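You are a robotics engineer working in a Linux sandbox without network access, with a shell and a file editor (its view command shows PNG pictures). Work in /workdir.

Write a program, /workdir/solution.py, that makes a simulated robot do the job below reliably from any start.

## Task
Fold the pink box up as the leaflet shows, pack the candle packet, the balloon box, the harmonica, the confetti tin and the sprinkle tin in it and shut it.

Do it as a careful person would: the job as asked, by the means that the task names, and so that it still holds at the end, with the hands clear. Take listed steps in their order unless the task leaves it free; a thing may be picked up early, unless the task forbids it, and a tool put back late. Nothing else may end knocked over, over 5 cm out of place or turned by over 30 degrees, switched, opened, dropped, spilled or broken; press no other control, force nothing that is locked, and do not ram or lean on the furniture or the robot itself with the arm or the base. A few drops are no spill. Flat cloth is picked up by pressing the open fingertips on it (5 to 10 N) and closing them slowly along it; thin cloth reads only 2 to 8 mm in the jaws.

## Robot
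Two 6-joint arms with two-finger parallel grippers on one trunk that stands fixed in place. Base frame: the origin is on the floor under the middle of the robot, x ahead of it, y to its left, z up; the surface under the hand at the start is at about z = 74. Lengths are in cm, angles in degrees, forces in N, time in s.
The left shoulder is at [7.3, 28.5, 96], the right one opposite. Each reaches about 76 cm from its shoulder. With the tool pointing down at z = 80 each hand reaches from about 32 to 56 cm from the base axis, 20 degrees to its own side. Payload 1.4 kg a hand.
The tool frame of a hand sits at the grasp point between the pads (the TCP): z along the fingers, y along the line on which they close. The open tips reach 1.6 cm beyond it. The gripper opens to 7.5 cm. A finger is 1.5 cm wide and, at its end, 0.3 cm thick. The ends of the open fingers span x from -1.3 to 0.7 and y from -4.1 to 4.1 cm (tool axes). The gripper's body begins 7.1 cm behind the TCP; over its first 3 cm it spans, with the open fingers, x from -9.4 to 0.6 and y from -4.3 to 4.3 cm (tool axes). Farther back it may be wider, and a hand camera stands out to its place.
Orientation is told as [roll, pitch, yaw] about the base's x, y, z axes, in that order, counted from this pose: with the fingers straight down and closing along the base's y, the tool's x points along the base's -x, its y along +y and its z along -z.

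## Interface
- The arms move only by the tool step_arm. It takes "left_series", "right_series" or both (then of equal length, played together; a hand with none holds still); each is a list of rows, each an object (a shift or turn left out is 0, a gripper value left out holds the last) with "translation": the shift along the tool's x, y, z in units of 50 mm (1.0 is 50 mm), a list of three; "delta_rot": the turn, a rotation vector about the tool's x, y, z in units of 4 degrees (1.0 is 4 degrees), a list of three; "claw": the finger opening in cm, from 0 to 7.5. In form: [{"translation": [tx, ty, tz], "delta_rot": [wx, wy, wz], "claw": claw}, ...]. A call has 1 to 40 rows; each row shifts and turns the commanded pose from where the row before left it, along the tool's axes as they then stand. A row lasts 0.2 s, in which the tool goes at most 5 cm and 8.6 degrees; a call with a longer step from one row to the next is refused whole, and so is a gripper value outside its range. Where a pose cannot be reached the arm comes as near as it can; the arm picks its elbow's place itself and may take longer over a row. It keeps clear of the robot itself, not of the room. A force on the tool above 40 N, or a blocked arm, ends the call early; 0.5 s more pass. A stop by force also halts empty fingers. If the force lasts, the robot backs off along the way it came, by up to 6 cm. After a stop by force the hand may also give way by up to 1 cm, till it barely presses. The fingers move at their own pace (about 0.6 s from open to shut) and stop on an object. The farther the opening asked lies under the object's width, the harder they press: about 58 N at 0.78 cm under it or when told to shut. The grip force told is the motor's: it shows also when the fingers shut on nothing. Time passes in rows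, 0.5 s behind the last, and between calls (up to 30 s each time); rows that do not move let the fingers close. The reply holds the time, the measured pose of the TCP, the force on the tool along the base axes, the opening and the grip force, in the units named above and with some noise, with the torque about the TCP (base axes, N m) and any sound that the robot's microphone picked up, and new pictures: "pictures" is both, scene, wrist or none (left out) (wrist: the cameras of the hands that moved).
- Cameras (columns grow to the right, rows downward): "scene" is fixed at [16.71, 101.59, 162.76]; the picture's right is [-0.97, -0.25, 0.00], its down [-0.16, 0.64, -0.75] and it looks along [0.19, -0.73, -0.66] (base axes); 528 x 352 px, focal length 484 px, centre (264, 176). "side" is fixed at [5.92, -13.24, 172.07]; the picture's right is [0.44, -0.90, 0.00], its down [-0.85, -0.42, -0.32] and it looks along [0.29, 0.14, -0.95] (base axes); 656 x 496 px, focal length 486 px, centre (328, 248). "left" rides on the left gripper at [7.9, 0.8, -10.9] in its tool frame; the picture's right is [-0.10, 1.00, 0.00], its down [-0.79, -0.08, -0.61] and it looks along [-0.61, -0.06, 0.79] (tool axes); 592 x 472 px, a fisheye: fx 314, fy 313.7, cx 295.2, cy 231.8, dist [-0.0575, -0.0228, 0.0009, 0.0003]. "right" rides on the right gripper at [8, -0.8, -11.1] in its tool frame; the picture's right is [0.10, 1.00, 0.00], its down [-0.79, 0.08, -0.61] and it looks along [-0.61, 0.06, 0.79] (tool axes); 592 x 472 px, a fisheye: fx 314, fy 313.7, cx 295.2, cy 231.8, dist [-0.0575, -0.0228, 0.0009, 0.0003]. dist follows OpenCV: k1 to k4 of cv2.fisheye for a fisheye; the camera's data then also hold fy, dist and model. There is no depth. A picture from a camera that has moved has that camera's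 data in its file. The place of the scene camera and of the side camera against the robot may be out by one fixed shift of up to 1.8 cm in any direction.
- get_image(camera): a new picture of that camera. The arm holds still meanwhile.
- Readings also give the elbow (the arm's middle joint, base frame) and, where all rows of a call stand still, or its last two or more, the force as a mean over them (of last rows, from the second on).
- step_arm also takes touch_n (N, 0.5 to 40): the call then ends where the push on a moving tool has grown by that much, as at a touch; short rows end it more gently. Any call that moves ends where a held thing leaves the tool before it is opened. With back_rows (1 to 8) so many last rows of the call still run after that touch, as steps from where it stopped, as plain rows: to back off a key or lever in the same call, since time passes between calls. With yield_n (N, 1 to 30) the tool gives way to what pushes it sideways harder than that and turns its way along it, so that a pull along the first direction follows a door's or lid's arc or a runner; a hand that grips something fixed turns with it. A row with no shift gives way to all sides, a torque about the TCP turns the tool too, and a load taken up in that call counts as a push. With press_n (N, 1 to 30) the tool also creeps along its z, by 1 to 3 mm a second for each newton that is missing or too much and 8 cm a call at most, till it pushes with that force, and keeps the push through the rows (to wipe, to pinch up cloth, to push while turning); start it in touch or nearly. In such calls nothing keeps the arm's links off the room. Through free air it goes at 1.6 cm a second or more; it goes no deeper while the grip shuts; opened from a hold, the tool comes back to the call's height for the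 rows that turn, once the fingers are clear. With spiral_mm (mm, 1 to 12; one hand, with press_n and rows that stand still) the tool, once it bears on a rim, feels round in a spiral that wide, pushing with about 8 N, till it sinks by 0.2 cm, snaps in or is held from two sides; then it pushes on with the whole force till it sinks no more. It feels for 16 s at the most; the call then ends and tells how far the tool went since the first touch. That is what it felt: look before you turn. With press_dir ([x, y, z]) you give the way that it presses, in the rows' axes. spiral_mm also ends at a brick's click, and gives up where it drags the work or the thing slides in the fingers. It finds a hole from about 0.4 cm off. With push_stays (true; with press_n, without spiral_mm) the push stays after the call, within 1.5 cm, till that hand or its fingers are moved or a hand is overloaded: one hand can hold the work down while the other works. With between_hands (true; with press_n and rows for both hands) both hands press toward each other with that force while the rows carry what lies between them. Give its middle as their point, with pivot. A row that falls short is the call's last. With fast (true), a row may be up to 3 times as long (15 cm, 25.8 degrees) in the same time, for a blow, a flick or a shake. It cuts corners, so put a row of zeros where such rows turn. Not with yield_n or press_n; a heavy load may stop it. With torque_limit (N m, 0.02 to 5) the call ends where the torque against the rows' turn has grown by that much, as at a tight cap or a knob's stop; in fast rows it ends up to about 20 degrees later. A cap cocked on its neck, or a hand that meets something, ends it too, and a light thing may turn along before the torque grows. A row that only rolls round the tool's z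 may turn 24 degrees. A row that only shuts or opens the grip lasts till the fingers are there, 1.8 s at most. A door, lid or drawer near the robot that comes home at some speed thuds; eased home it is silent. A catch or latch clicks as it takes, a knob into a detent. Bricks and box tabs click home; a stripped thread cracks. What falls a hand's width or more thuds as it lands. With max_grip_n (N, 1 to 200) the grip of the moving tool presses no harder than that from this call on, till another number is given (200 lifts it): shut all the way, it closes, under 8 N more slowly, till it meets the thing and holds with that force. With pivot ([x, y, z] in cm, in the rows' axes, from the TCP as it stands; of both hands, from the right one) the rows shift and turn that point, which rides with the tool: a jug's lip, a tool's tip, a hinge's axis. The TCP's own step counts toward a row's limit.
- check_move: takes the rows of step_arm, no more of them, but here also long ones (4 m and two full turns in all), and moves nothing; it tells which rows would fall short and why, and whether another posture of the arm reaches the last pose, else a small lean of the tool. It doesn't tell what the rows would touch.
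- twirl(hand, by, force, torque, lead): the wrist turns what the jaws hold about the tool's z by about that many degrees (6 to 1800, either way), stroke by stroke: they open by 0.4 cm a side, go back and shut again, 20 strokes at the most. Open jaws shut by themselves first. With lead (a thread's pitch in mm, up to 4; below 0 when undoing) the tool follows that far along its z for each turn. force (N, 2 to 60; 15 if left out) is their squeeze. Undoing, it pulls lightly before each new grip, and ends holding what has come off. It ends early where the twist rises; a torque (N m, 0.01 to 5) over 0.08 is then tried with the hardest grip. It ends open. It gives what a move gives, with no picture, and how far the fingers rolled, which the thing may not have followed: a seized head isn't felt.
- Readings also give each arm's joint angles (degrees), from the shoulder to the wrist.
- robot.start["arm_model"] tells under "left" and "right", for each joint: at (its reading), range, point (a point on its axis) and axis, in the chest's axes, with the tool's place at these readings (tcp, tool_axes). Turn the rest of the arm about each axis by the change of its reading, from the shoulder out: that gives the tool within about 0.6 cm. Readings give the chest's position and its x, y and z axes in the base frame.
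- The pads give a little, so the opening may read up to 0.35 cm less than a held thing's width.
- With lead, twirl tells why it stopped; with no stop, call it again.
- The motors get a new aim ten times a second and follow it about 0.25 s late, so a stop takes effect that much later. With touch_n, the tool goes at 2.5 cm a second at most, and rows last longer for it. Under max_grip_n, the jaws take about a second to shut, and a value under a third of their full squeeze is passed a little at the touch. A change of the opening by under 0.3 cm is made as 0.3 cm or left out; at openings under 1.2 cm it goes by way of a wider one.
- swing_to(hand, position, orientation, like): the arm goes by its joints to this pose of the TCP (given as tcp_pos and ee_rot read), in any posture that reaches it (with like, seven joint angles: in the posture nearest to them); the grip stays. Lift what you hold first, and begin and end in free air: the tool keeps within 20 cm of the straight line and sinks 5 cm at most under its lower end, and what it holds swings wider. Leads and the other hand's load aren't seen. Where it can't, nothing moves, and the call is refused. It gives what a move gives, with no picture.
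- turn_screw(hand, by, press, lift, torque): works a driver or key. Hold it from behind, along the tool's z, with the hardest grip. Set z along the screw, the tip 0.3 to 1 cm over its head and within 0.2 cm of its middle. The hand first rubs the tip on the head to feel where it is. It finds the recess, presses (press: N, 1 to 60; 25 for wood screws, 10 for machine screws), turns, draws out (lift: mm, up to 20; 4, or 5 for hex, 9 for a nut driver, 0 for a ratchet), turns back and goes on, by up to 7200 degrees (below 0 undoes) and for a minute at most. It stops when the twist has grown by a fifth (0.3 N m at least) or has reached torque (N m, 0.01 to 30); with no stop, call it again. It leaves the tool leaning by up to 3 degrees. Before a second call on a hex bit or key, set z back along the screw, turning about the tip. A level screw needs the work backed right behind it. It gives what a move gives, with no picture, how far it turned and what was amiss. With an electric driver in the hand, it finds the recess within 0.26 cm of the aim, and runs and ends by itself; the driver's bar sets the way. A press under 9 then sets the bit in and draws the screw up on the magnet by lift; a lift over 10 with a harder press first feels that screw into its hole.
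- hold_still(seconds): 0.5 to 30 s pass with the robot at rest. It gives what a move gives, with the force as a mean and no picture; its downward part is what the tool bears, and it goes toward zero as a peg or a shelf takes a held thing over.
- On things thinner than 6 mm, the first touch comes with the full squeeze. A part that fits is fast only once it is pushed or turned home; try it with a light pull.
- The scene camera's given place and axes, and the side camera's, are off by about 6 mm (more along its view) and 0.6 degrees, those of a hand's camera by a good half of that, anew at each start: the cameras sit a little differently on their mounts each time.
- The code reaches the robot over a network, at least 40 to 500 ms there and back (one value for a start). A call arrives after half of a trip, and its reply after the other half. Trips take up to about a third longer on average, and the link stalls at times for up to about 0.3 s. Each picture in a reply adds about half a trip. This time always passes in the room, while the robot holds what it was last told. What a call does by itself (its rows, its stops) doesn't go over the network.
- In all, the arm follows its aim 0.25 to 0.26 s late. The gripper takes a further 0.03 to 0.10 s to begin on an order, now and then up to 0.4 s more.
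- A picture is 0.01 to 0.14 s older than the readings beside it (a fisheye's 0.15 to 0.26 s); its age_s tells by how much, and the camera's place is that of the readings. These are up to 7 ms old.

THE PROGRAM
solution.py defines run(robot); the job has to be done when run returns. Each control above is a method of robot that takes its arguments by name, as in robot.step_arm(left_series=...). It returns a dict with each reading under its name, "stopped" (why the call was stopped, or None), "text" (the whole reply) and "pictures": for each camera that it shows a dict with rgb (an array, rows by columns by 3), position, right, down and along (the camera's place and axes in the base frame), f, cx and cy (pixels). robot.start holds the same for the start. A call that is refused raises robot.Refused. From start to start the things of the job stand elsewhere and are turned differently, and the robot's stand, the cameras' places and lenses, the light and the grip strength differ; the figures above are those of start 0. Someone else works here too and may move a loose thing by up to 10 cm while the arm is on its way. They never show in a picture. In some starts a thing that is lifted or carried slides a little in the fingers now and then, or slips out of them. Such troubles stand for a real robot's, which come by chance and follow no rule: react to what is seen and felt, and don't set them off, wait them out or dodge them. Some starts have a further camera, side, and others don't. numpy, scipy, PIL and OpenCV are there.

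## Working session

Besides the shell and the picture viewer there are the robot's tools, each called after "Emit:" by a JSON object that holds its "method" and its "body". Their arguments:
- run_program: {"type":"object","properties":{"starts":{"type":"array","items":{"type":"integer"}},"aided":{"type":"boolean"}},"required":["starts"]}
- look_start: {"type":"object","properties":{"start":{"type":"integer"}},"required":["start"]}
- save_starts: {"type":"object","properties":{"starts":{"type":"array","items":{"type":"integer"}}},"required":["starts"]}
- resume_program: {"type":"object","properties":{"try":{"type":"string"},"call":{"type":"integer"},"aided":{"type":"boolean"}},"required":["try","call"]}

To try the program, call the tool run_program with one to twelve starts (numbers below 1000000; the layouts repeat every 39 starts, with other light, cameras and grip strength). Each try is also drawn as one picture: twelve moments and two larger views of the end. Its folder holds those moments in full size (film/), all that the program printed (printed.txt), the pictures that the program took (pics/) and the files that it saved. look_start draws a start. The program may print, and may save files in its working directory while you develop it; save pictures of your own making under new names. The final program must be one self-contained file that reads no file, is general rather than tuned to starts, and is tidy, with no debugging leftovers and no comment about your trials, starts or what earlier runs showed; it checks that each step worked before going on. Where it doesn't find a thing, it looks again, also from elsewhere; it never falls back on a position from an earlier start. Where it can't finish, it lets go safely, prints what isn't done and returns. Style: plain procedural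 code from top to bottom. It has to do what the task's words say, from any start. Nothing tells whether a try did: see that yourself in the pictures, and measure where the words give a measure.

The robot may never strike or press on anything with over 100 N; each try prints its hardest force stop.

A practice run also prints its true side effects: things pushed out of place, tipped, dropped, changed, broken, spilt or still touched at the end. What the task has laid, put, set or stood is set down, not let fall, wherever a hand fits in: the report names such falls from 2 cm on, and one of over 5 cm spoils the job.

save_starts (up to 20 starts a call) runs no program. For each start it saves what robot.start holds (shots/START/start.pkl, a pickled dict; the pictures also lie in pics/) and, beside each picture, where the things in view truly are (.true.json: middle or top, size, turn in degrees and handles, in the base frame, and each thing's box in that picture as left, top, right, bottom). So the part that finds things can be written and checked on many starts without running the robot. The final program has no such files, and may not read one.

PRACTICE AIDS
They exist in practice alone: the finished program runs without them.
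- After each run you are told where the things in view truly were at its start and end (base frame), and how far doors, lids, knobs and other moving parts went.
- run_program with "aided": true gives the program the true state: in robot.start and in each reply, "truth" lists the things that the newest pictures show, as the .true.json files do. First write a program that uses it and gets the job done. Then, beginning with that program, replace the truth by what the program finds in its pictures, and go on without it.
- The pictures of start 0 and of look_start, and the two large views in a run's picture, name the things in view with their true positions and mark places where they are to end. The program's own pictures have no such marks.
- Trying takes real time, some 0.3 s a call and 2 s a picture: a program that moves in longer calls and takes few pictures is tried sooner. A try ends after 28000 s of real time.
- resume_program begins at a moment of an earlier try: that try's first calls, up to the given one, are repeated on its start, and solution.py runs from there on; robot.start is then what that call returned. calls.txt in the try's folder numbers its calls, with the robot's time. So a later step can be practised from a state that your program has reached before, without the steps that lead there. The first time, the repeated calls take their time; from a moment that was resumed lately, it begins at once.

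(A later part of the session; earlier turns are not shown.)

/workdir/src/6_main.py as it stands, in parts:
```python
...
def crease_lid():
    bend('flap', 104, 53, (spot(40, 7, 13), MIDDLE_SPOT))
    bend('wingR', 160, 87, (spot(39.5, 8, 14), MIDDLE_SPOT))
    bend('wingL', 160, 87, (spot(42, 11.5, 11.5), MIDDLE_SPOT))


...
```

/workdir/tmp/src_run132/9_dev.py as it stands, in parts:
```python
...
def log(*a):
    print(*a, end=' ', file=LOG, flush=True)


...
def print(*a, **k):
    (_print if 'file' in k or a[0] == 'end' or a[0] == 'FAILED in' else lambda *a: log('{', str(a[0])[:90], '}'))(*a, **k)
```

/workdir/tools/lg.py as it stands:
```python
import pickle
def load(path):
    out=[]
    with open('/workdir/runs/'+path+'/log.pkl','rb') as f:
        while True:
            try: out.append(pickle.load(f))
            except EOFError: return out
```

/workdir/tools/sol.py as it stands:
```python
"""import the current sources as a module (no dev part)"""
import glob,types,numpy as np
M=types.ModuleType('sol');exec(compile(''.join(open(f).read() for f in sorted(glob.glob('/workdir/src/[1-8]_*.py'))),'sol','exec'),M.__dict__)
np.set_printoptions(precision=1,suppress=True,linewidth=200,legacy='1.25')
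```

```bash
cd /workdir && echo "== 108"; cat runs/139_start108/trace.txt | cut -c1-2000; echo; echo "== 93"; grep -A9 "^CREASE_LID" runs/139_start93/trace.txt | cut -c1-2600
```

```text
== 108

PREPARE 0: c c c c c c c c c c c scan_table 
CLEAR_WAY 43: move_thing(confetti tin) (con0.2) (con0.6) move_thing(balloon box) (con0.7 har0.1 spr0.3 bal0.3) (con1.0 can0.6 bal0.7) move_thing(harmonica) (con0.7 har0.4) { clearing the table: row 2 (row 2: the arm would meet the robot's body; short by 1.8 cm and } recover move_thing(harmonica) { clearing the table: row 17 (row 17: the arm would meet the robot's body; short by 0.3 cm a } recover move_thing(harmonica) (con0.7 har0.4) { clearing the table: there is no way to take the harmonica } recover move_thing(sprinkle tin) (spr0.7) { clearing the table: there is no way to take the sprinkle tin } recover move_thing(sprinkle tin) { clearing the table: there is no way to take the sprinkle tin } recover move_thing(sprinkle tin) { clearing the table: there is no way to take the sprinkle tin } recover move_thing(sprinkle tin) { clearing the table: there is no way to take the sprinkle tin } recover move_thing(sprinkle tin) { clearing the table: there is no way to take the sprinkle tin } recover move_thing(sprinkle tin) { clearing the table: there is no way to take the sprinkle tin } recover move_thing(sprinkle tin) { clearing the table: there is no way to take the sprinkle tin } recover move_thing(sprinkle tin) { clearing the table: there is no way to take the sprinkle tin } recover move_thing(sprinkle tin) { clearing the table: there is no way to take the sprinkle tin } recover 
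FAILED clearing the table ['clear_way', 'insist'] recover 

== 93
CREASE_LID 318: [320 @40,14/2] [322 flap=1] prise(flap) [328 flap=9 @40,15/2] stroke(flap) >47 [331 flap=14] stroke(flap) >56 [334 flap=21] stroke(flap) >104 [337 flap=49 @40,14/2] stroke(flap) >107 [340 flap=64] [342 @41,14/2] [344 wR=3 @40,14/2] prise(wingR) [351 wR=10 @40,14/3] stroke(wingR) >49 [354 wR=14 @40,14/4] stroke(wingR) >56 [357 wR=20] stroke(wingR) >110 [360 wR=43 @38,13/8] stroke(wingR) >161 [363 wR=90 @37,13/9] carry(sideL) [365 @38,13/9] [368 sL=90 @42,14/1] [372 wL=-0] prise(wingL) [381 wL=9] stroke(wingL) >46 [384 wL=15 @41,14/1] stroke(wingL) >57 [387 wL=22] stroke(wingL) >115 [390 wL=48 @42,14/-0] stroke(wingL) >161 [393 wL=69 @42,14/-1] stroke(wingL) >160 [396 wL=92] 
RAISE_BACK 397: carry(sideL) [402 sL=89 @40,12/1] hold_side tuck_ear(R) [420 beR=92 @40,12/0] tuck_ear(L) [426 beL=92] lift_lid [434 back=12 @40,12/1] stand_lid push_lid [439 back=44] free_side 
PLACE_BOX 440: carry(sideL) [446 sL=89 @40,3/11] 
PACK_ALL 447: [450 @40,2/11] (can0.1) move_thing(candle packet) (can0.5) (can0.1) move_thing(balloon box) (har0.4 bal0.5) (can0.1 har0.7 bal0.2) move_thing(harmonica) (spr0.4 har0.7) (har0.3 bal0.2) move_thing(confetti tin) (con0.5 spr0.7) (con0.3 can0.2 har0.1 bal0.4) move_thing(sprinkle tin) (spr0.5) (spr0.8 har0.1) [514 @40,3/10] (con0.1 can0.2 har0.3) 
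SHUT 514: lid_is_shut [518 back=45 lid=-4] shut_lid hold_side push_lid [528 lid=-4(6) @40,3/9 e0.6] free_side hook_front [537 back=77(91) lid=62(46) flap=64(37) @41,1/13 again] [539 back=77(91) lid=61(46) flap=65(37) @41,0/13 q215/173] <STOP 545 stopped in row 4 (right hand): the held thing left the tool; the comma> <STOP 547 stopped in row 4 (right hand): the held thing left the tool; the comma> lid_is_shut [563 flap=52(32) @43,-0/16 q77/321 again] [565 back=54 lid=19(25) flap=50(32) q185/133] carry(sideL) [568 @43,0/17] [571 back=56(44) sL=90 @40,1/9] shut_lid hold_side [574 @40,1/8] push_lid [584 flap=47(32) e0.6 again] free_side hook_front [593 lid=63(45) flap=47(10) @42,-2/9 q204/120 again] [LOST 163 253 ] { shutting the lid: the box does not look as it should } recover lid_is_shut [LOST 68 308 ] { shutting the lid: the box does not look as it should } recover lid_is_shut [LOST 28 298 ] { shutting the lid: the box does not look as it should } recover lid_is_shut [LOST 59 256 ] { shutting the lid: the box does not look as it should } recover lid_is_shut [LOST 51 290 ] { shutting the lid: the box does not look as it should } recover 
FAILED shutting the lid ['shut', 'insist'] recover 
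```

```bash
cd /workdir && export OMP_NUM_THREADS=1 OPENBLAS_NUM_THREADS=1 && python tools/w.py 139_start93 425 600 back,lid,flap,wL,wR,beL,beR left,right | awk '$1<447 || $1>514' | cut -c1-190; ls runs/139_start93/*.ck | tail -22 | xargs -n1 basename | tr '\n' ' '
```

```text
425 back=0 beL=92 beR=92 @40.2,11.9/0 l-7.5,4.6,9.1 F-1,0,0 w7.5  
427 lid=-0 flap=63 wL=91 beR=92 @40.2,11.9/0 l-9.3,17.6,7.7 F0,0,0 w3.0  
429 lid=-0 flap=63 wL=91 beR=92 @40.2,11.9/0 l-9.4,17.8,1.1 F-1,0,-1 w3.0  
430 lid=-0 flap=63 wL=91 beR=92 @40.2,11.9/0 l-9.6,17.8,0.8 F0,0,0 w3.0  
431 lid=-0 flap=63 wL=91 beR=92 @40.2,11.9/0 l-9.4,17.8,0.8 F0,0,-1 w3.0  
432 lid=-0 flap=63 wL=90 beR=92 @40.2,11.9/0 l-9.3,17.9,0.9 F1,1,0 w0.2  
433 back=12 wL=88 beL=92 beR=92 @40.1,11.7/1 l-9.3,12.0,12.2 F0,0,1 w3.0  
435 lid=-1 flap=63 wL=88 beR=92 @40.1,11.8/1 l-0.2,25.2,7.8 F2,2,0 w0.0  
437 lid=21 flap=61 wL=88 wR=84 beR=92 @40.1,11.8/1 l-0.4,2.9,13.5 F-2,-2,-1 w0.0  
438 back=42 lid=6 flap=61 beR=92 @40.1,11.8/1 l-0.6,19.2,18.8 F0,1,0 w7.5  
440 lid=6 flap=61 wL=88 wR=84 @40.4,12.1/0 r9.6,-10.1,5.9 F-1,-1,0 w2.5  
441 back=40 lid=6 flap=61 wL=88 wR=84 beL=92 beR=92 @40.4,12.1/0 r-8.8,-49.9,16.5 F-2,1,-1 w2.5  
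442 back=40 lid=6 wL=88 beL=92 @40.4,12.1/0 l-10.4,-0.3,7.8 F0,0,0 w2.6  
444 back=40 lid=6 wL=88 beL=92 @40.4,12.2/1 l-9.6,0.4,0.8 F0,-1,0 w0.2  
445 back=40 lid=6 wL=88 beL=92 @40.0,2.7/10 l-10.1,0.3,7.5 F1,0,1 w2.6  
515 flap=61 beL=92 @40.0,2.7/10 r-0.3,-2.1,17.1 F0,1,0 w7.5  
516 flap=61 beL=92 @40.0,2.7/10 r-0.3,-2.1,17.1 F1,-1,0 w7.5  
519 back=40 wR=84 beR=92 @40.0,2.7/10 r9.7,-3.3,8.9 F0,-1,-1 w3.0  
521 back=40 wR=84 beR=92 @40.0,2.7/10 r9.6,-3.0,5.0 F1,-1,-1 w3.0  
522 back=40 wR=84 beR=92 @40.0,2.7/10 r9.3,-3.0,4.6 F1,-1,0 w3.0  
523 back=40 wR=84 beR=92 @40.0,2.7/10 r9.3,-2.9,4.6 F2,0,0 w3.0  
524 back=40 wR=84 beR=92 @40.0,2.7/10 r9.6,-3.1,4.7 F-1,-1,1 w3.0  
525 back=40 wR=84 beR=92 @40.0,2.8/9 r9.6,-1.5,3.5 F1,1,-2 w0.2  
526 back=40 wR=84 beR=92 @40.0,2.9/9 r9.4,-1.8,3.1 F-1,1,-12 w0.2  
527 lid=6 flap=61 wL=88 beR=92 @40.0,2.9/9 l-0.4,21.0,14.2 F-1,0,1 w0.0  
529 lid=46 flap=61 wL=88 wR=84 beR=93 @40.0,2.8/9 l-0.9,-0.3,10.9 F5,-8,-9 w0.0  
530 lid=46 flap=61 wL=88 wR=83 @40.4,2.1/10 r8.6,-9.4,6.3 F0,0,0 w2.5  
531 lid=46 flap=61 wL=88 wR=83 @41.2,0.6/12 l-0.8,0.1,10.7 F1,-3,-4 w0.0  
532 back=91 lid=46 flap=61 wL=88 @41.2,0.6/12 r-2.0,-6.8,7.9 F-2,0,1 w2.8  
534 back=91 lid=46 flap=37 wL=88 wR=82 beL=95 @41.3,0.6/12 r-1.9,-7.1,12.7 F-1,0,2 w7.5  
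536 back=91 lid=46 flap=37 wL=88 wR=82 beL=95 @41.3,0.6/12 r-2.2,-7.0,17.9 F0,0,1 w7.5  
538 back=91 lid=46 flap=37 wL=88 @41.3,0.5/12 r-0.0,-9.3,8.1 F2,0,0 w2.8  
540 back=91 lid=46 flap=37 wL=88 @41.3,0.5/12 r-0.3,-6.8,3.1 F-2,1,-1 w2.8  
541 back=91 lid=46 flap=37 wL=88 @41.3,0.5/12 r-0.4,-6.6,3.0 F-1,0,0 w2.8  
542 back=91 lid=46 flap=37 wL=88 @41.3,0.5/12 r-0.3,-5.8,3.0 F-1,0,0 w2.8  
543 back=91 lid=46 flap=37 wL=88 @41.3,0.5/12 r-0.2,-6.0,2.5 F0,-1,0 w2.8  
544 lid=46 flap=37 wL=88 @43.4,-0.8/9 l-0.9,-0.0,10.5 F4,-9,-11 w0.0  
545 lid=46 flap=37 wL=88 @43.5,-0.8/9 r-1.3,-5.8,2.2 F0,1,-1 w2.2 t hand): the held thing left the tool; 
546 lid=46 flap=37 wL=88 @43.5,-0.8/9 l-1.0,0.0,10.4 F4,-8,-12 w0.0 r-1.3,-5.6,2.3 F-2,6,1 w2.2  
547 lid=44 flap=37 wL=88 @43.8,-1.3/8 r-1.3,-5.9,2.3 F0,0,0 w1.8 t hand): the held thing left the tool; 
548 lid=46 flap=37 wL=88 @43.7,-1.1/8 l-1.0,0.2,10.4 F3,-7,-11 w0.0 r-1.3,-5.6,2.6 F-1,5,2 w1.8  
549 lid=46 flap=36 wL=88 @43.7,-1.0/9 r-1.7,-5.7,2.8 F0,8,1 w1.5  
550 lid=46 flap=35 wL=88 @43.7,-1.0/9 l-0.9,0.2,10.3 F4,-6,-16 w0.0  
551 lid=47 flap=14 wL=88 @43.8,-0.8/13 r-1.7,-6.0,3.7 F0,10,-3 w1.2  
552 lid=47 flap=12 wL=88 @43.8,-0.8/13 l-1.0,0.1,10.3 F3,-12,-16 w0.0  
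553 lid=47 flap=10 wL=88 @43.0,0.4/15 l-1.0,0.2,10.6 F0,-2,-5 w0.0  
554 back=90 lid=47 flap=32 wL=88 @42.9,0.4/15 r-2.5,-7.6,7.0 F0,-1,1 w2.2  
555 back=91 lid=40 flap=32 wL=88 beL=92 @42.9,0.3/16 l-1.6,1.5,10.8 F-1,1,0 w0.0  
556 back=79 lid=34 flap=32 wL=88 @42.9,0.2/16 l-1.9,4.5,12.4 F0,1,0 w0.0  
557 lid=30 flap=32 wL=88 @42.9,0.2/16 l-1.7,7.7,13.6 F-1,1,1 w0.0  
558 wL=88 beL=92 @42.9,0.2/16 l0.2,39.5,16.2 F0,1,-1 w0.0 r-2.4,-7.4,12.3 F0,0,1 w7.5  
559 lid=25 flap=32 wL=88 wR=79 @42.9,0.2/16 r-2.0,-0.9,17.2 F0,1,1 w7.5  
560 lid=25 flap=32 wL=88 wR=79 @42.9,0.2/16 r-2.0,-0.9,17.2 F1,1,0 w7.5  
562 lid=25 flap=32 wL=88 wR=79 @42.9,0.2/16 r-1.9,-1.1,22.1 F0,0,1 w7.5  
564 lid=25 flap=32 wL=88 wR=79 @42.9,0.2/16 r-1.9,-1.1,22.1 F0,0,1 w7.5  
566 back=50 lid=25 flap=32 wL=88 wR=79 beR=92 @42.9,0.2/16 r-21.2,-33.7,15.9 F-1,0,0 w7.5  
567 back=50 lid=25 wL=88 beL=92 @42.9,0.2/16 l-10.6,0.3,7.2 F1,-1,-1 w2.6  
569 back=44 lid=24 wL=91 beL=92 @42.3,-0.2/16 l-9.6,0.9,1.3 F2,-2,-2 w0.2  
570 back=44 lid=23 wL=91 beL=92 @40.3,0.9/8 l-10.7,1.9,7.3 F0,0,1 w2.6  
572 back=44 lid=23 flap=32 wL=91 wR=79 beL=92 @40.3,0.9/8 l-2.8,38.1,19.2 F0,0,-1 w2.6  
573 back=44 lid=23 wR=79 beR=92 @40.3,0.9/8 r9.6,-2.3,9.2 F2,1,0 w3.0  
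575 back=44 wR=79 beR=92 @40.3,0.9/8 r9.5,-2.4,5.2 F0,0,0 w3.0  
576 back=44 wR=79 beR=92 @40.3,0.9/8 r9.4,-2.7,4.7 F-2,0,0 w3.0  
577 back=44 wR=79 beR=92 @40.3,0.9/8 r10.0,-2.9,5.1 F3,1,1 w3.0  
578 back=44 wR=79 beR=92 @40.3,0.9/8 r10.0,-2.9,5.0 F-1,-1,1 w3.0  
579 back=44 lid=23 wR=79 beR=92 @40.3,0.9/8 r9.6,-0.9,3.5 F1,1,-1 w0.2  
580 back=44 lid=23 wR=79 beR=92 @40.3,0.9/8 r9.4,-0.9,3.1 F-2,1,-12 w0.2  
581 lid=23 flap=32 wR=79 beR=92 @40.3,0.9/8 l-0.3,15.4,18.0 F0,0,0 w0.0  
583 back=44 flap=32 wR=79 beR=92 @40.3,0.9/8 l-0.6,15.3,23.0 F1,0,0 w7.5  
585 lid=46 flap=32 wL=91 wR=79 beR=92 @40.3,0.9/8 l-0.7,0.2,10.5 F3,-7,-8 w0.0  
586 back=91 lid=46 flap=32 wL=91 wR=79 @40.6,0.5/8 r9.3,-8.2,6.3 F-1,-1,1 w2.5  
587 lid=46 flap=32 wL=91 wR=79 @41.3,-0.9/9 l-0.7,0.6,10.2 F1,-4,-4 w0.0  
588 back=91 lid=46 flap=32 wL=91 @41.3,-0.9/9 r-1.0,-6.2,8.1 F0,0,1 w2.8  
590 back=91 lid=42 flap=-13 wL=91 wR=79 beL=94 @41.6,-1.7/9 r-1.6,-5.7,12.1 F0,0,2 w7.5  
592 back=91 lid=45 flap=10 wL=91 wR=79 beL=94 @41.6,-1.7/9 r-1.4,-5.6,18.0 F0,0,1 w7.5  
594 back=91 lid=45 flap=10 wL=91 @41.6,-1.7/9 r-0.4,-9.1,8.2 F0,0,0 w2.7  
596 back=91 lid=45 flap=10 wL=91 wR=79 beL=94 @41.6,-1.7/9 r-0.5,-9.2,13.2 F1,1,0 w7.5  
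598 back=91 lid=45 flap=10 wL=91 wR=79 beL=94 @41.6,-1.7/9 r-0.6,-9.3,18.2 F0,1,0 w7.5  
600 back=91 lid=45 flap=10 wL=91 wR=79 beL=94 @41.6,-1.7/9 l-0.8,1.4,9.8 F0,-1,0 w0.0  
572_hold_side.ck 572_shut_lid.ck 580_push_lid.ck 585_free_side.ck 587_hook_front.ck 605_lid_is_shut.ck 616_lid_is_shut.ck 627_lid_is_shut.ck 638_lid_is_shut.ck 63_move_thing.ck 74_move_thing.ck 83_move_thing.ck clear_way.ck close_front.ck crease_hood.ck crease_lid.ck fold_front_ears.ck pack_all.ck place_box.ck prepare.ck raise_back.ck raise_sides.ck 
```

```bash
cd /workdir && export OMP_NUM_THREADS=1 OPENBLAS_NUM_THREADS=1 && grep -A9 "^SHUT" runs/139_start117/trace.txt | cut -c1-600; python tools/w.py 139_start117 466 519 back,lid,flap,wL,wR,beL,beR left,right | cut -c1-190
```

```text
SHUT 470: lid_is_shut [474 back=43 lid=-1] shut_lid hold_side push_lid free_side hook_front [487 @40,3/11] lid_is_shut [517 @41,3/11] 
466 back=40 lid=6 beL=91 beR=91 @40.3,2.7/10 r-0.2,3.2,7.0 F0,0,0 w7.5  
468 flap=62 beL=91 @40.3,2.7/10 r-0.3,-2.0,17.0 F1,1,0 w7.5  
469 flap=62 beL=91 @40.3,2.7/10 r-0.3,-2.1,16.9 F2,1,0 w7.5  
471 flap=62 beL=91 @40.3,2.7/10 r-0.3,-2.1,16.9 F-1,0,0 w7.5  
472 flap=62 beL=91 @40.3,2.7/10 r-0.3,-2.1,16.9 F-1,-1,-1 w7.5  
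475 back=40 wR=92 beR=91 @40.3,2.7/10 r9.6,-3.2,8.7 F1,0,0 w3.0  
477 back=40 wR=92 beR=91 @40.3,2.7/10 r9.1,-2.9,4.5 F1,1,-1 w3.0  
478 back=40 wR=92 beR=91 @40.3,2.7/10 r9.4,-2.6,4.7 F3,0,0 w3.0  
479 back=40 wR=92 beR=91 @40.3,2.8/10 r9.4,-1.3,3.5 F2,1,0 w0.2  
480 back=40 wR=92 beR=91 @40.3,2.8/10 r9.2,-1.4,3.0 F0,2,-12 w0.2  
481 lid=6 flap=62 wL=89 beR=91 @40.3,2.8/10 l-0.3,21.0,14.4 F-1,-1,0 w0.0  
483 lid=50 flap=62 wL=89 wR=92 beR=91 @40.3,2.8/10 l-0.4,-0.5,10.6 F2,-4,-4 w0.0  
484 back=91 lid=51 flap=61 wL=89 wR=92 @40.3,2.8/10 r9.2,-9.6,6.2 F1,0,1 w2.5  
485 back=91 lid=60 flap=61 wL=89 wR=92 @40.3,2.8/10 l-0.5,-1.3,9.1 F2,-2,-1 w0.0  
486 back=91 lid=60 flap=61 wL=89 @40.3,2.8/10 r-0.7,-9.0,7.7 F-1,1,1 w2.8  
488 back=91 lid=60 flap=61 wL=89 @40.3,2.8/10 r-0.6,-6.8,2.8 F0,1,0 w2.8  
489 back=91 lid=60 flap=61 wL=89 @40.3,2.8/10 r-0.6,-5.7,2.8 F-1,0,-1 w2.8  
490 back=91 lid=60 flap=61 wL=89 @40.3,2.8/10 r-0.4,-6.0,2.6 F1,0,0 w2.8  
491 back=91 lid=66 flap=60 wL=89 @40.3,2.8/10 l-0.4,-1.6,8.2 F1,-2,-2 w0.0  
492 back=88 lid=68 flap=61 wL=89 @40.4,2.7/10 r-0.7,-5.9,2.6 F-3,4,2 w2.2  
493 back=83 lid=72 flap=64 wL=89 @40.6,2.5/10 r-0.8,-6.1,2.8 F3,3,2 w1.9  
494 back=83 lid=71 flap=80 wL=89 @40.7,2.4/10 r-0.8,-6.1,3.0 F1,3,1 w1.6  
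495 back=83 lid=73 flap=81 wL=89 @40.6,2.6/10 l-0.2,-0.8,8.2 F0,1,-4 w0.0  
496 back=84 lid=74 flap=82 wL=89 @40.6,2.6/10 l-0.4,-1.1,8.0 F4,-7,-10 w0.0  
497 back=84 lid=75 flap=93 wL=89 @40.6,2.6/10 r-0.7,-6.1,2.8 F1,3,2 w1.3  
498 back=85 lid=79 flap=96 wL=89 @40.6,2.6/10 l-0.4,-1.4,7.0 F1,-3,-3 w0.0  
499 back=85 lid=82 flap=98 wL=89 @40.6,2.6/10 l-0.5,-1.6,6.5 F1,-3,-3 w0.0  
500 back=86 lid=83 flap=100 wL=89 @40.6,2.7/10 r-0.7,-6.1,2.6 F-3,1,3 w1.6  
501 back=86 lid=88 flap=101 wL=89 @40.6,2.7/10 l-0.5,-1.7,5.6 F1,-2,-2 w0.0  
502 back=86 lid=89 flap=101 wL=89 @40.6,2.7/10 l-0.5,-1.8,5.4 F1,-3,-4 w0.0  
503 back=86 lid=88 flap=89 wL=89 @40.6,2.6/11 r-1.1,-8.1,6.8 F0,0,2 w2.2  
504 back=87 lid=96 flap=83 wL=89 @40.6,2.6/11 l-0.8,-1.6,4.2 F0,0,-4 w0.0  
505 back=87 lid=96 flap=83 wL=89 @40.6,2.6/11 l-0.8,-1.4,4.0 F0,-2,-9 w0.0  
506 back=87 lid=95 flap=84 wL=89 @40.6,2.6/11 l-0.5,-2.4,4.7 F-1,1,1 w0.0  
507 back=87 lid=95 flap=84 wL=89 @40.6,2.6/11 l-0.7,-2.3,4.8 F0,1,0 w0.0  
508 back=87 lid=95 flap=84 wL=89 @40.6,2.6/11 l-0.7,-2.0,5.5 F0,1,1 w0.0  
509 back=87 lid=95 flap=84 wL=89 @40.6,2.6/11 l-0.5,-1.7,6.7 F-1,0,2 w0.0  
510 back=87 lid=95 flap=84 wL=89 @40.6,2.6/11 l-0.6,-0.9,8.1 F0,1,2 w0.0  
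511 back=87 lid=95 flap=84 wL=89 @40.6,2.6/11 l-0.7,1.2,10.9 F0,1,0 w0.0  
512 back=87 lid=95 flap=84 beL=89 @40.6,2.6/11 l-0.5,3.8,13.1 F0,2,0 w0.0  
513 back=87 lid=95 flap=84 wL=89 @40.6,2.6/11 l-0.5,7.0,14.0 F0,2,0 w0.0  
514 lid=95 flap=84 wL=89 @40.6,2.6/11 l-1.5,36.5,16.4 F1,1,0 w0.0 r-1.0,-8.3,12.2 F0,0,0 w7.5  
515 back=87 lid=95 flap=84 wL=89 @40.6,2.6/11 r-0.8,-1.6,16.9 F2,2,1 w7.5  
516 back=87 lid=95 flap=84 wL=89 @40.6,2.6/11 r-0.8,-1.6,16.9 F2,1,1 w7.5  
518 back=87 lid=95 flap=84 wL=89 @40.6,2.6/11 l-1.5,36.6,16.3 F1,1,1 w0.0  
519 back=87 lid=95 wL=89 beL=89 beR=89 @40.6,2.6/11 r-16.7,-38.3,16.3 F-1,1,0 w7.5  
```

```bash
cd /workdir && export OMP_NUM_THREADS=1 OPENBLAS_NUM_THREADS=1 && cat > tmp/r2.py <<'E'
import sys,glob,os,re,pickle;sys.path.insert(0,'/workdir/tools')
from lg import load
import numpy as np
for run in sorted(glob.glob('/workdir/runs/1[23][0139]_start*')):
    name=os.path.basename(run)
    if not os.path.exists(run+'/crease_lid.ck') or not os.path.exists(run+'/log.pkl'): continue
    L=load(name);tr=open(run+'/trace.txt').read()
    hs={'right lid wing':[],'left lid wing':[]}
    for e in L:
        if e[0]!='call':continue
        t={x['name'].replace('pink box ',''):x for x in e[4].get('truth') or []}
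        for k,h in hs.items():
            if k in t and t[k]['now']>75 and (not h or abs(h[-1][1]-t[k]['now'])>=1.5): h.append((e[1],t[k]['now']))
    est={k:re.findall(r'%s=(\d+)'%k,tr) for k in ('wR','wL')}
    print(name[:3],name[9:],*['%s est%s '%(k,','.join(est[k][-2:]))+' '.join('%.0f'%v for n,v in h)+' |' for k,h in zip(('wR','wL'),hs.values())],'FAIL' if 'FAILED' in tr else '')
E
python tmp/r2.py; python tools/w.py 139_start93 358 440 wR,back,lid left | grep wR | cut -c1-120 | head -20
```

```text
123 39 wR est51,92 91 88 98 91 | wL est85,90 92 97 90 88 | 
123 40 wR est37,91 91 81 98 91 | wL est68,94 92 89 | 
123 52 wR est45,91 91 94 95 91 | wL est83,98 91 97 89 | 
129 101 wR est37,91 91 93 94 91 | wL est83,89 91 97 90 | 
129 42 wR est38,91 91 85 80 96 91 | wL est51,90 88 | 
129 43 wR est84,95 84 94 84 80 96 94 | wL est65,91 91 89 | 
129 45 wR est43,91 91 88 83 87 91 | wL est82,97 88 95 89 | 
129 46 wR est49,91 91 89 88 84 79 97 91 | wL est64,92 91 89 | 
129 51 wR est66,93 92 80 83 88 | wL est40,92 91 88 | 
129 53 wR est49,92 91 86 78 98 91 | wL est73,93 92 90 | 
129 88 wR est63,93 92 88 83 92 | wL est64,90 89 | 
130 55 wR est34,92 91 87 82 78 80 85 87 | wL est47,91 91 87 | 
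130 56 wR est60,94 92 88 75 85 92 | wL est68,92 91 89 | 
130 57 wR est46,92 91 94 91 | wL est38,97 91 97 90 | 
130 58 wR est46,91 91 93 86 91 | wL est84,97 92 97 89 | 
130 59 wR est36,88 87 82 77 87 | wL est42,96 91 96 89 | 
130 60 wR est74,94 93 90 79 89 93 | wL est55,92 92 90 | 
130 61 wR est42,92 92 99 92 | wL est48,92 92 89 | 
130 63 wR est36,92 91 88 83 77 97 91 | wL est46,91 91 89 | 
130 83 wR est50,91 91 88 84 80 85 91 | wL est69,94 92 90 88 | 
130 87 wR est44,91 90 86 77 82 87 | wL est69,93 92 88 | 
130 89 wR est84,96 84 94 90 88 94 | wL est42,92 91 90 88 | 
131 64 wR est39,92 91 85 80 97 91 | wL est60,93 91 89 | 
131 65 wR est45,92 91 86 83 78 98 91 | wL est66,92 91 89 | 
131 67 wR est50,92 91 84 82 79 86 91 | wL est83,89 91 96 89 | 
131 68 wR est47,92 92 83 91 | wL est41,91 91 90 | 
131 70 wR est37,92 91 85 88 91 | wL est65,93 91 88 | 
131 72 wR est67,93 92 90 89 98 92 | wL est54,92 91 89 | FAIL
131 73 wR est55,94 92 82 77 98 92 | wL est49,91 90 88 | 
131 74 wR est65,94 92 87 92 | wL est83,98 91 96 89 | 
131 75 wR est53,92 91 89 78 77 85 91 | wL est84,95 83 93 90 | 
131 76 wR est37,90 89 87 82 76 86 | wL est49,91 91 89 | 
131 77 wR est60,92 91 93 85 91 86 84 99 91 89 | wL est49,93 92 89 | 
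133 222 wR est67,94 91 95 92 | wL est73,94 92 89 | 
133 78 wR est40,93 92 85 83 97 92 | wL est69,92 92 90 89 | 
139 117 wR est47,93 92 98 92 | wL est84,98 90 96 90 | 
139 93 wR est43,90 90 84 80 84 83 79 | wL est69,92 91 90 88 91 | FAIL
358 wR=21 back=-0 lid=0 @39.5,13.9/4 l9.1,17.9,-0.3 F1,-1,-26 w6.9  
359 wR=42 back=-0 lid=0 @37.8,13.3/8 l12.7,17.8,3.1 F-1,1,0 w7.5  
361 wR=42 back=-0 lid=0 @37.8,13.3/8 l9.0,17.5,-0.3 F0,0,-24 w6.3  
362 wR=90 back=-0 lid=0 @37.5,13.3/8 l9.9,18.0,2.5 F2,0,0 w7.5  
369 wR=90 back=0 lid=0 @41.9,14.1/0 l-10.9,17.8,7.3 F0,1,1 w7.5  
371 wR=90 back=0 lid=0 @41.9,14.1/0 l-10.8,17.3,2.6 F0,0,-1 w7.5  
373 wR=90 back=0 lid=0 @41.9,14.1/0 l-10.8,17.2,0.9 F0,0,0 w5.0  
374 wR=90 back=0 lid=0 @41.9,14.1/0 l-10.8,17.1,0.9 F0,0,0 w5.0  
375 wR=90 back=0 lid=0 @41.9,14.1/0 l-10.8,17.0,1.0 F1,0,-1 w5.0  
376 wR=90 back=0 lid=0 @41.9,14.1/0 l-10.5,17.0,1.0 F1,-1,0 w5.0  
377 wR=90 back=0 lid=0 @41.9,14.1/0 l-11.4,17.0,-0.1 F-4,0,-24 w5.0  
378 wR=90 back=-0 lid=0 @41.7,14.1/0 l-10.5,17.2,0.0 F3,-1,-19 w4.0  
379 wR=90 back=-0 lid=0 @41.7,14.1/0 l-10.6,17.2,2.7 F-2,0,1 w7.5  
380 wR=90 back=-0 lid=0 @41.7,14.1/0 l-10.7,17.2,2.6 F-1,-1,0 w7.5  
382 wR=90 back=-0 lid=0 @41.7,14.1/0 l-10.3,17.1,-0.2 F0,-1,-24 w7.0  
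383 wR=90 back=-0 lid=0 @41.6,14.2/0 l-9.5,17.1,2.8 F0,1,2 w7.5  
385 wR=90 back=-0 lid=0 @41.6,14.2/0 l-10.3,17.3,-0.2 F-2,0,-21 w7.0  
386 wR=90 back=-0 lid=0 @41.5,14.2/0 l-9.7,17.1,2.7 F-1,-1,1 w7.5  
388 wR=90 back=-0 lid=0 @41.5,14.2/0 l-10.3,17.4,-0.1 F-2,2,-22 w6.9  
389 wR=90 back=-0 lid=0 @41.8,14.0/-1 l-10.4,17.3,2.7 F0,1,0 w7.5  
```

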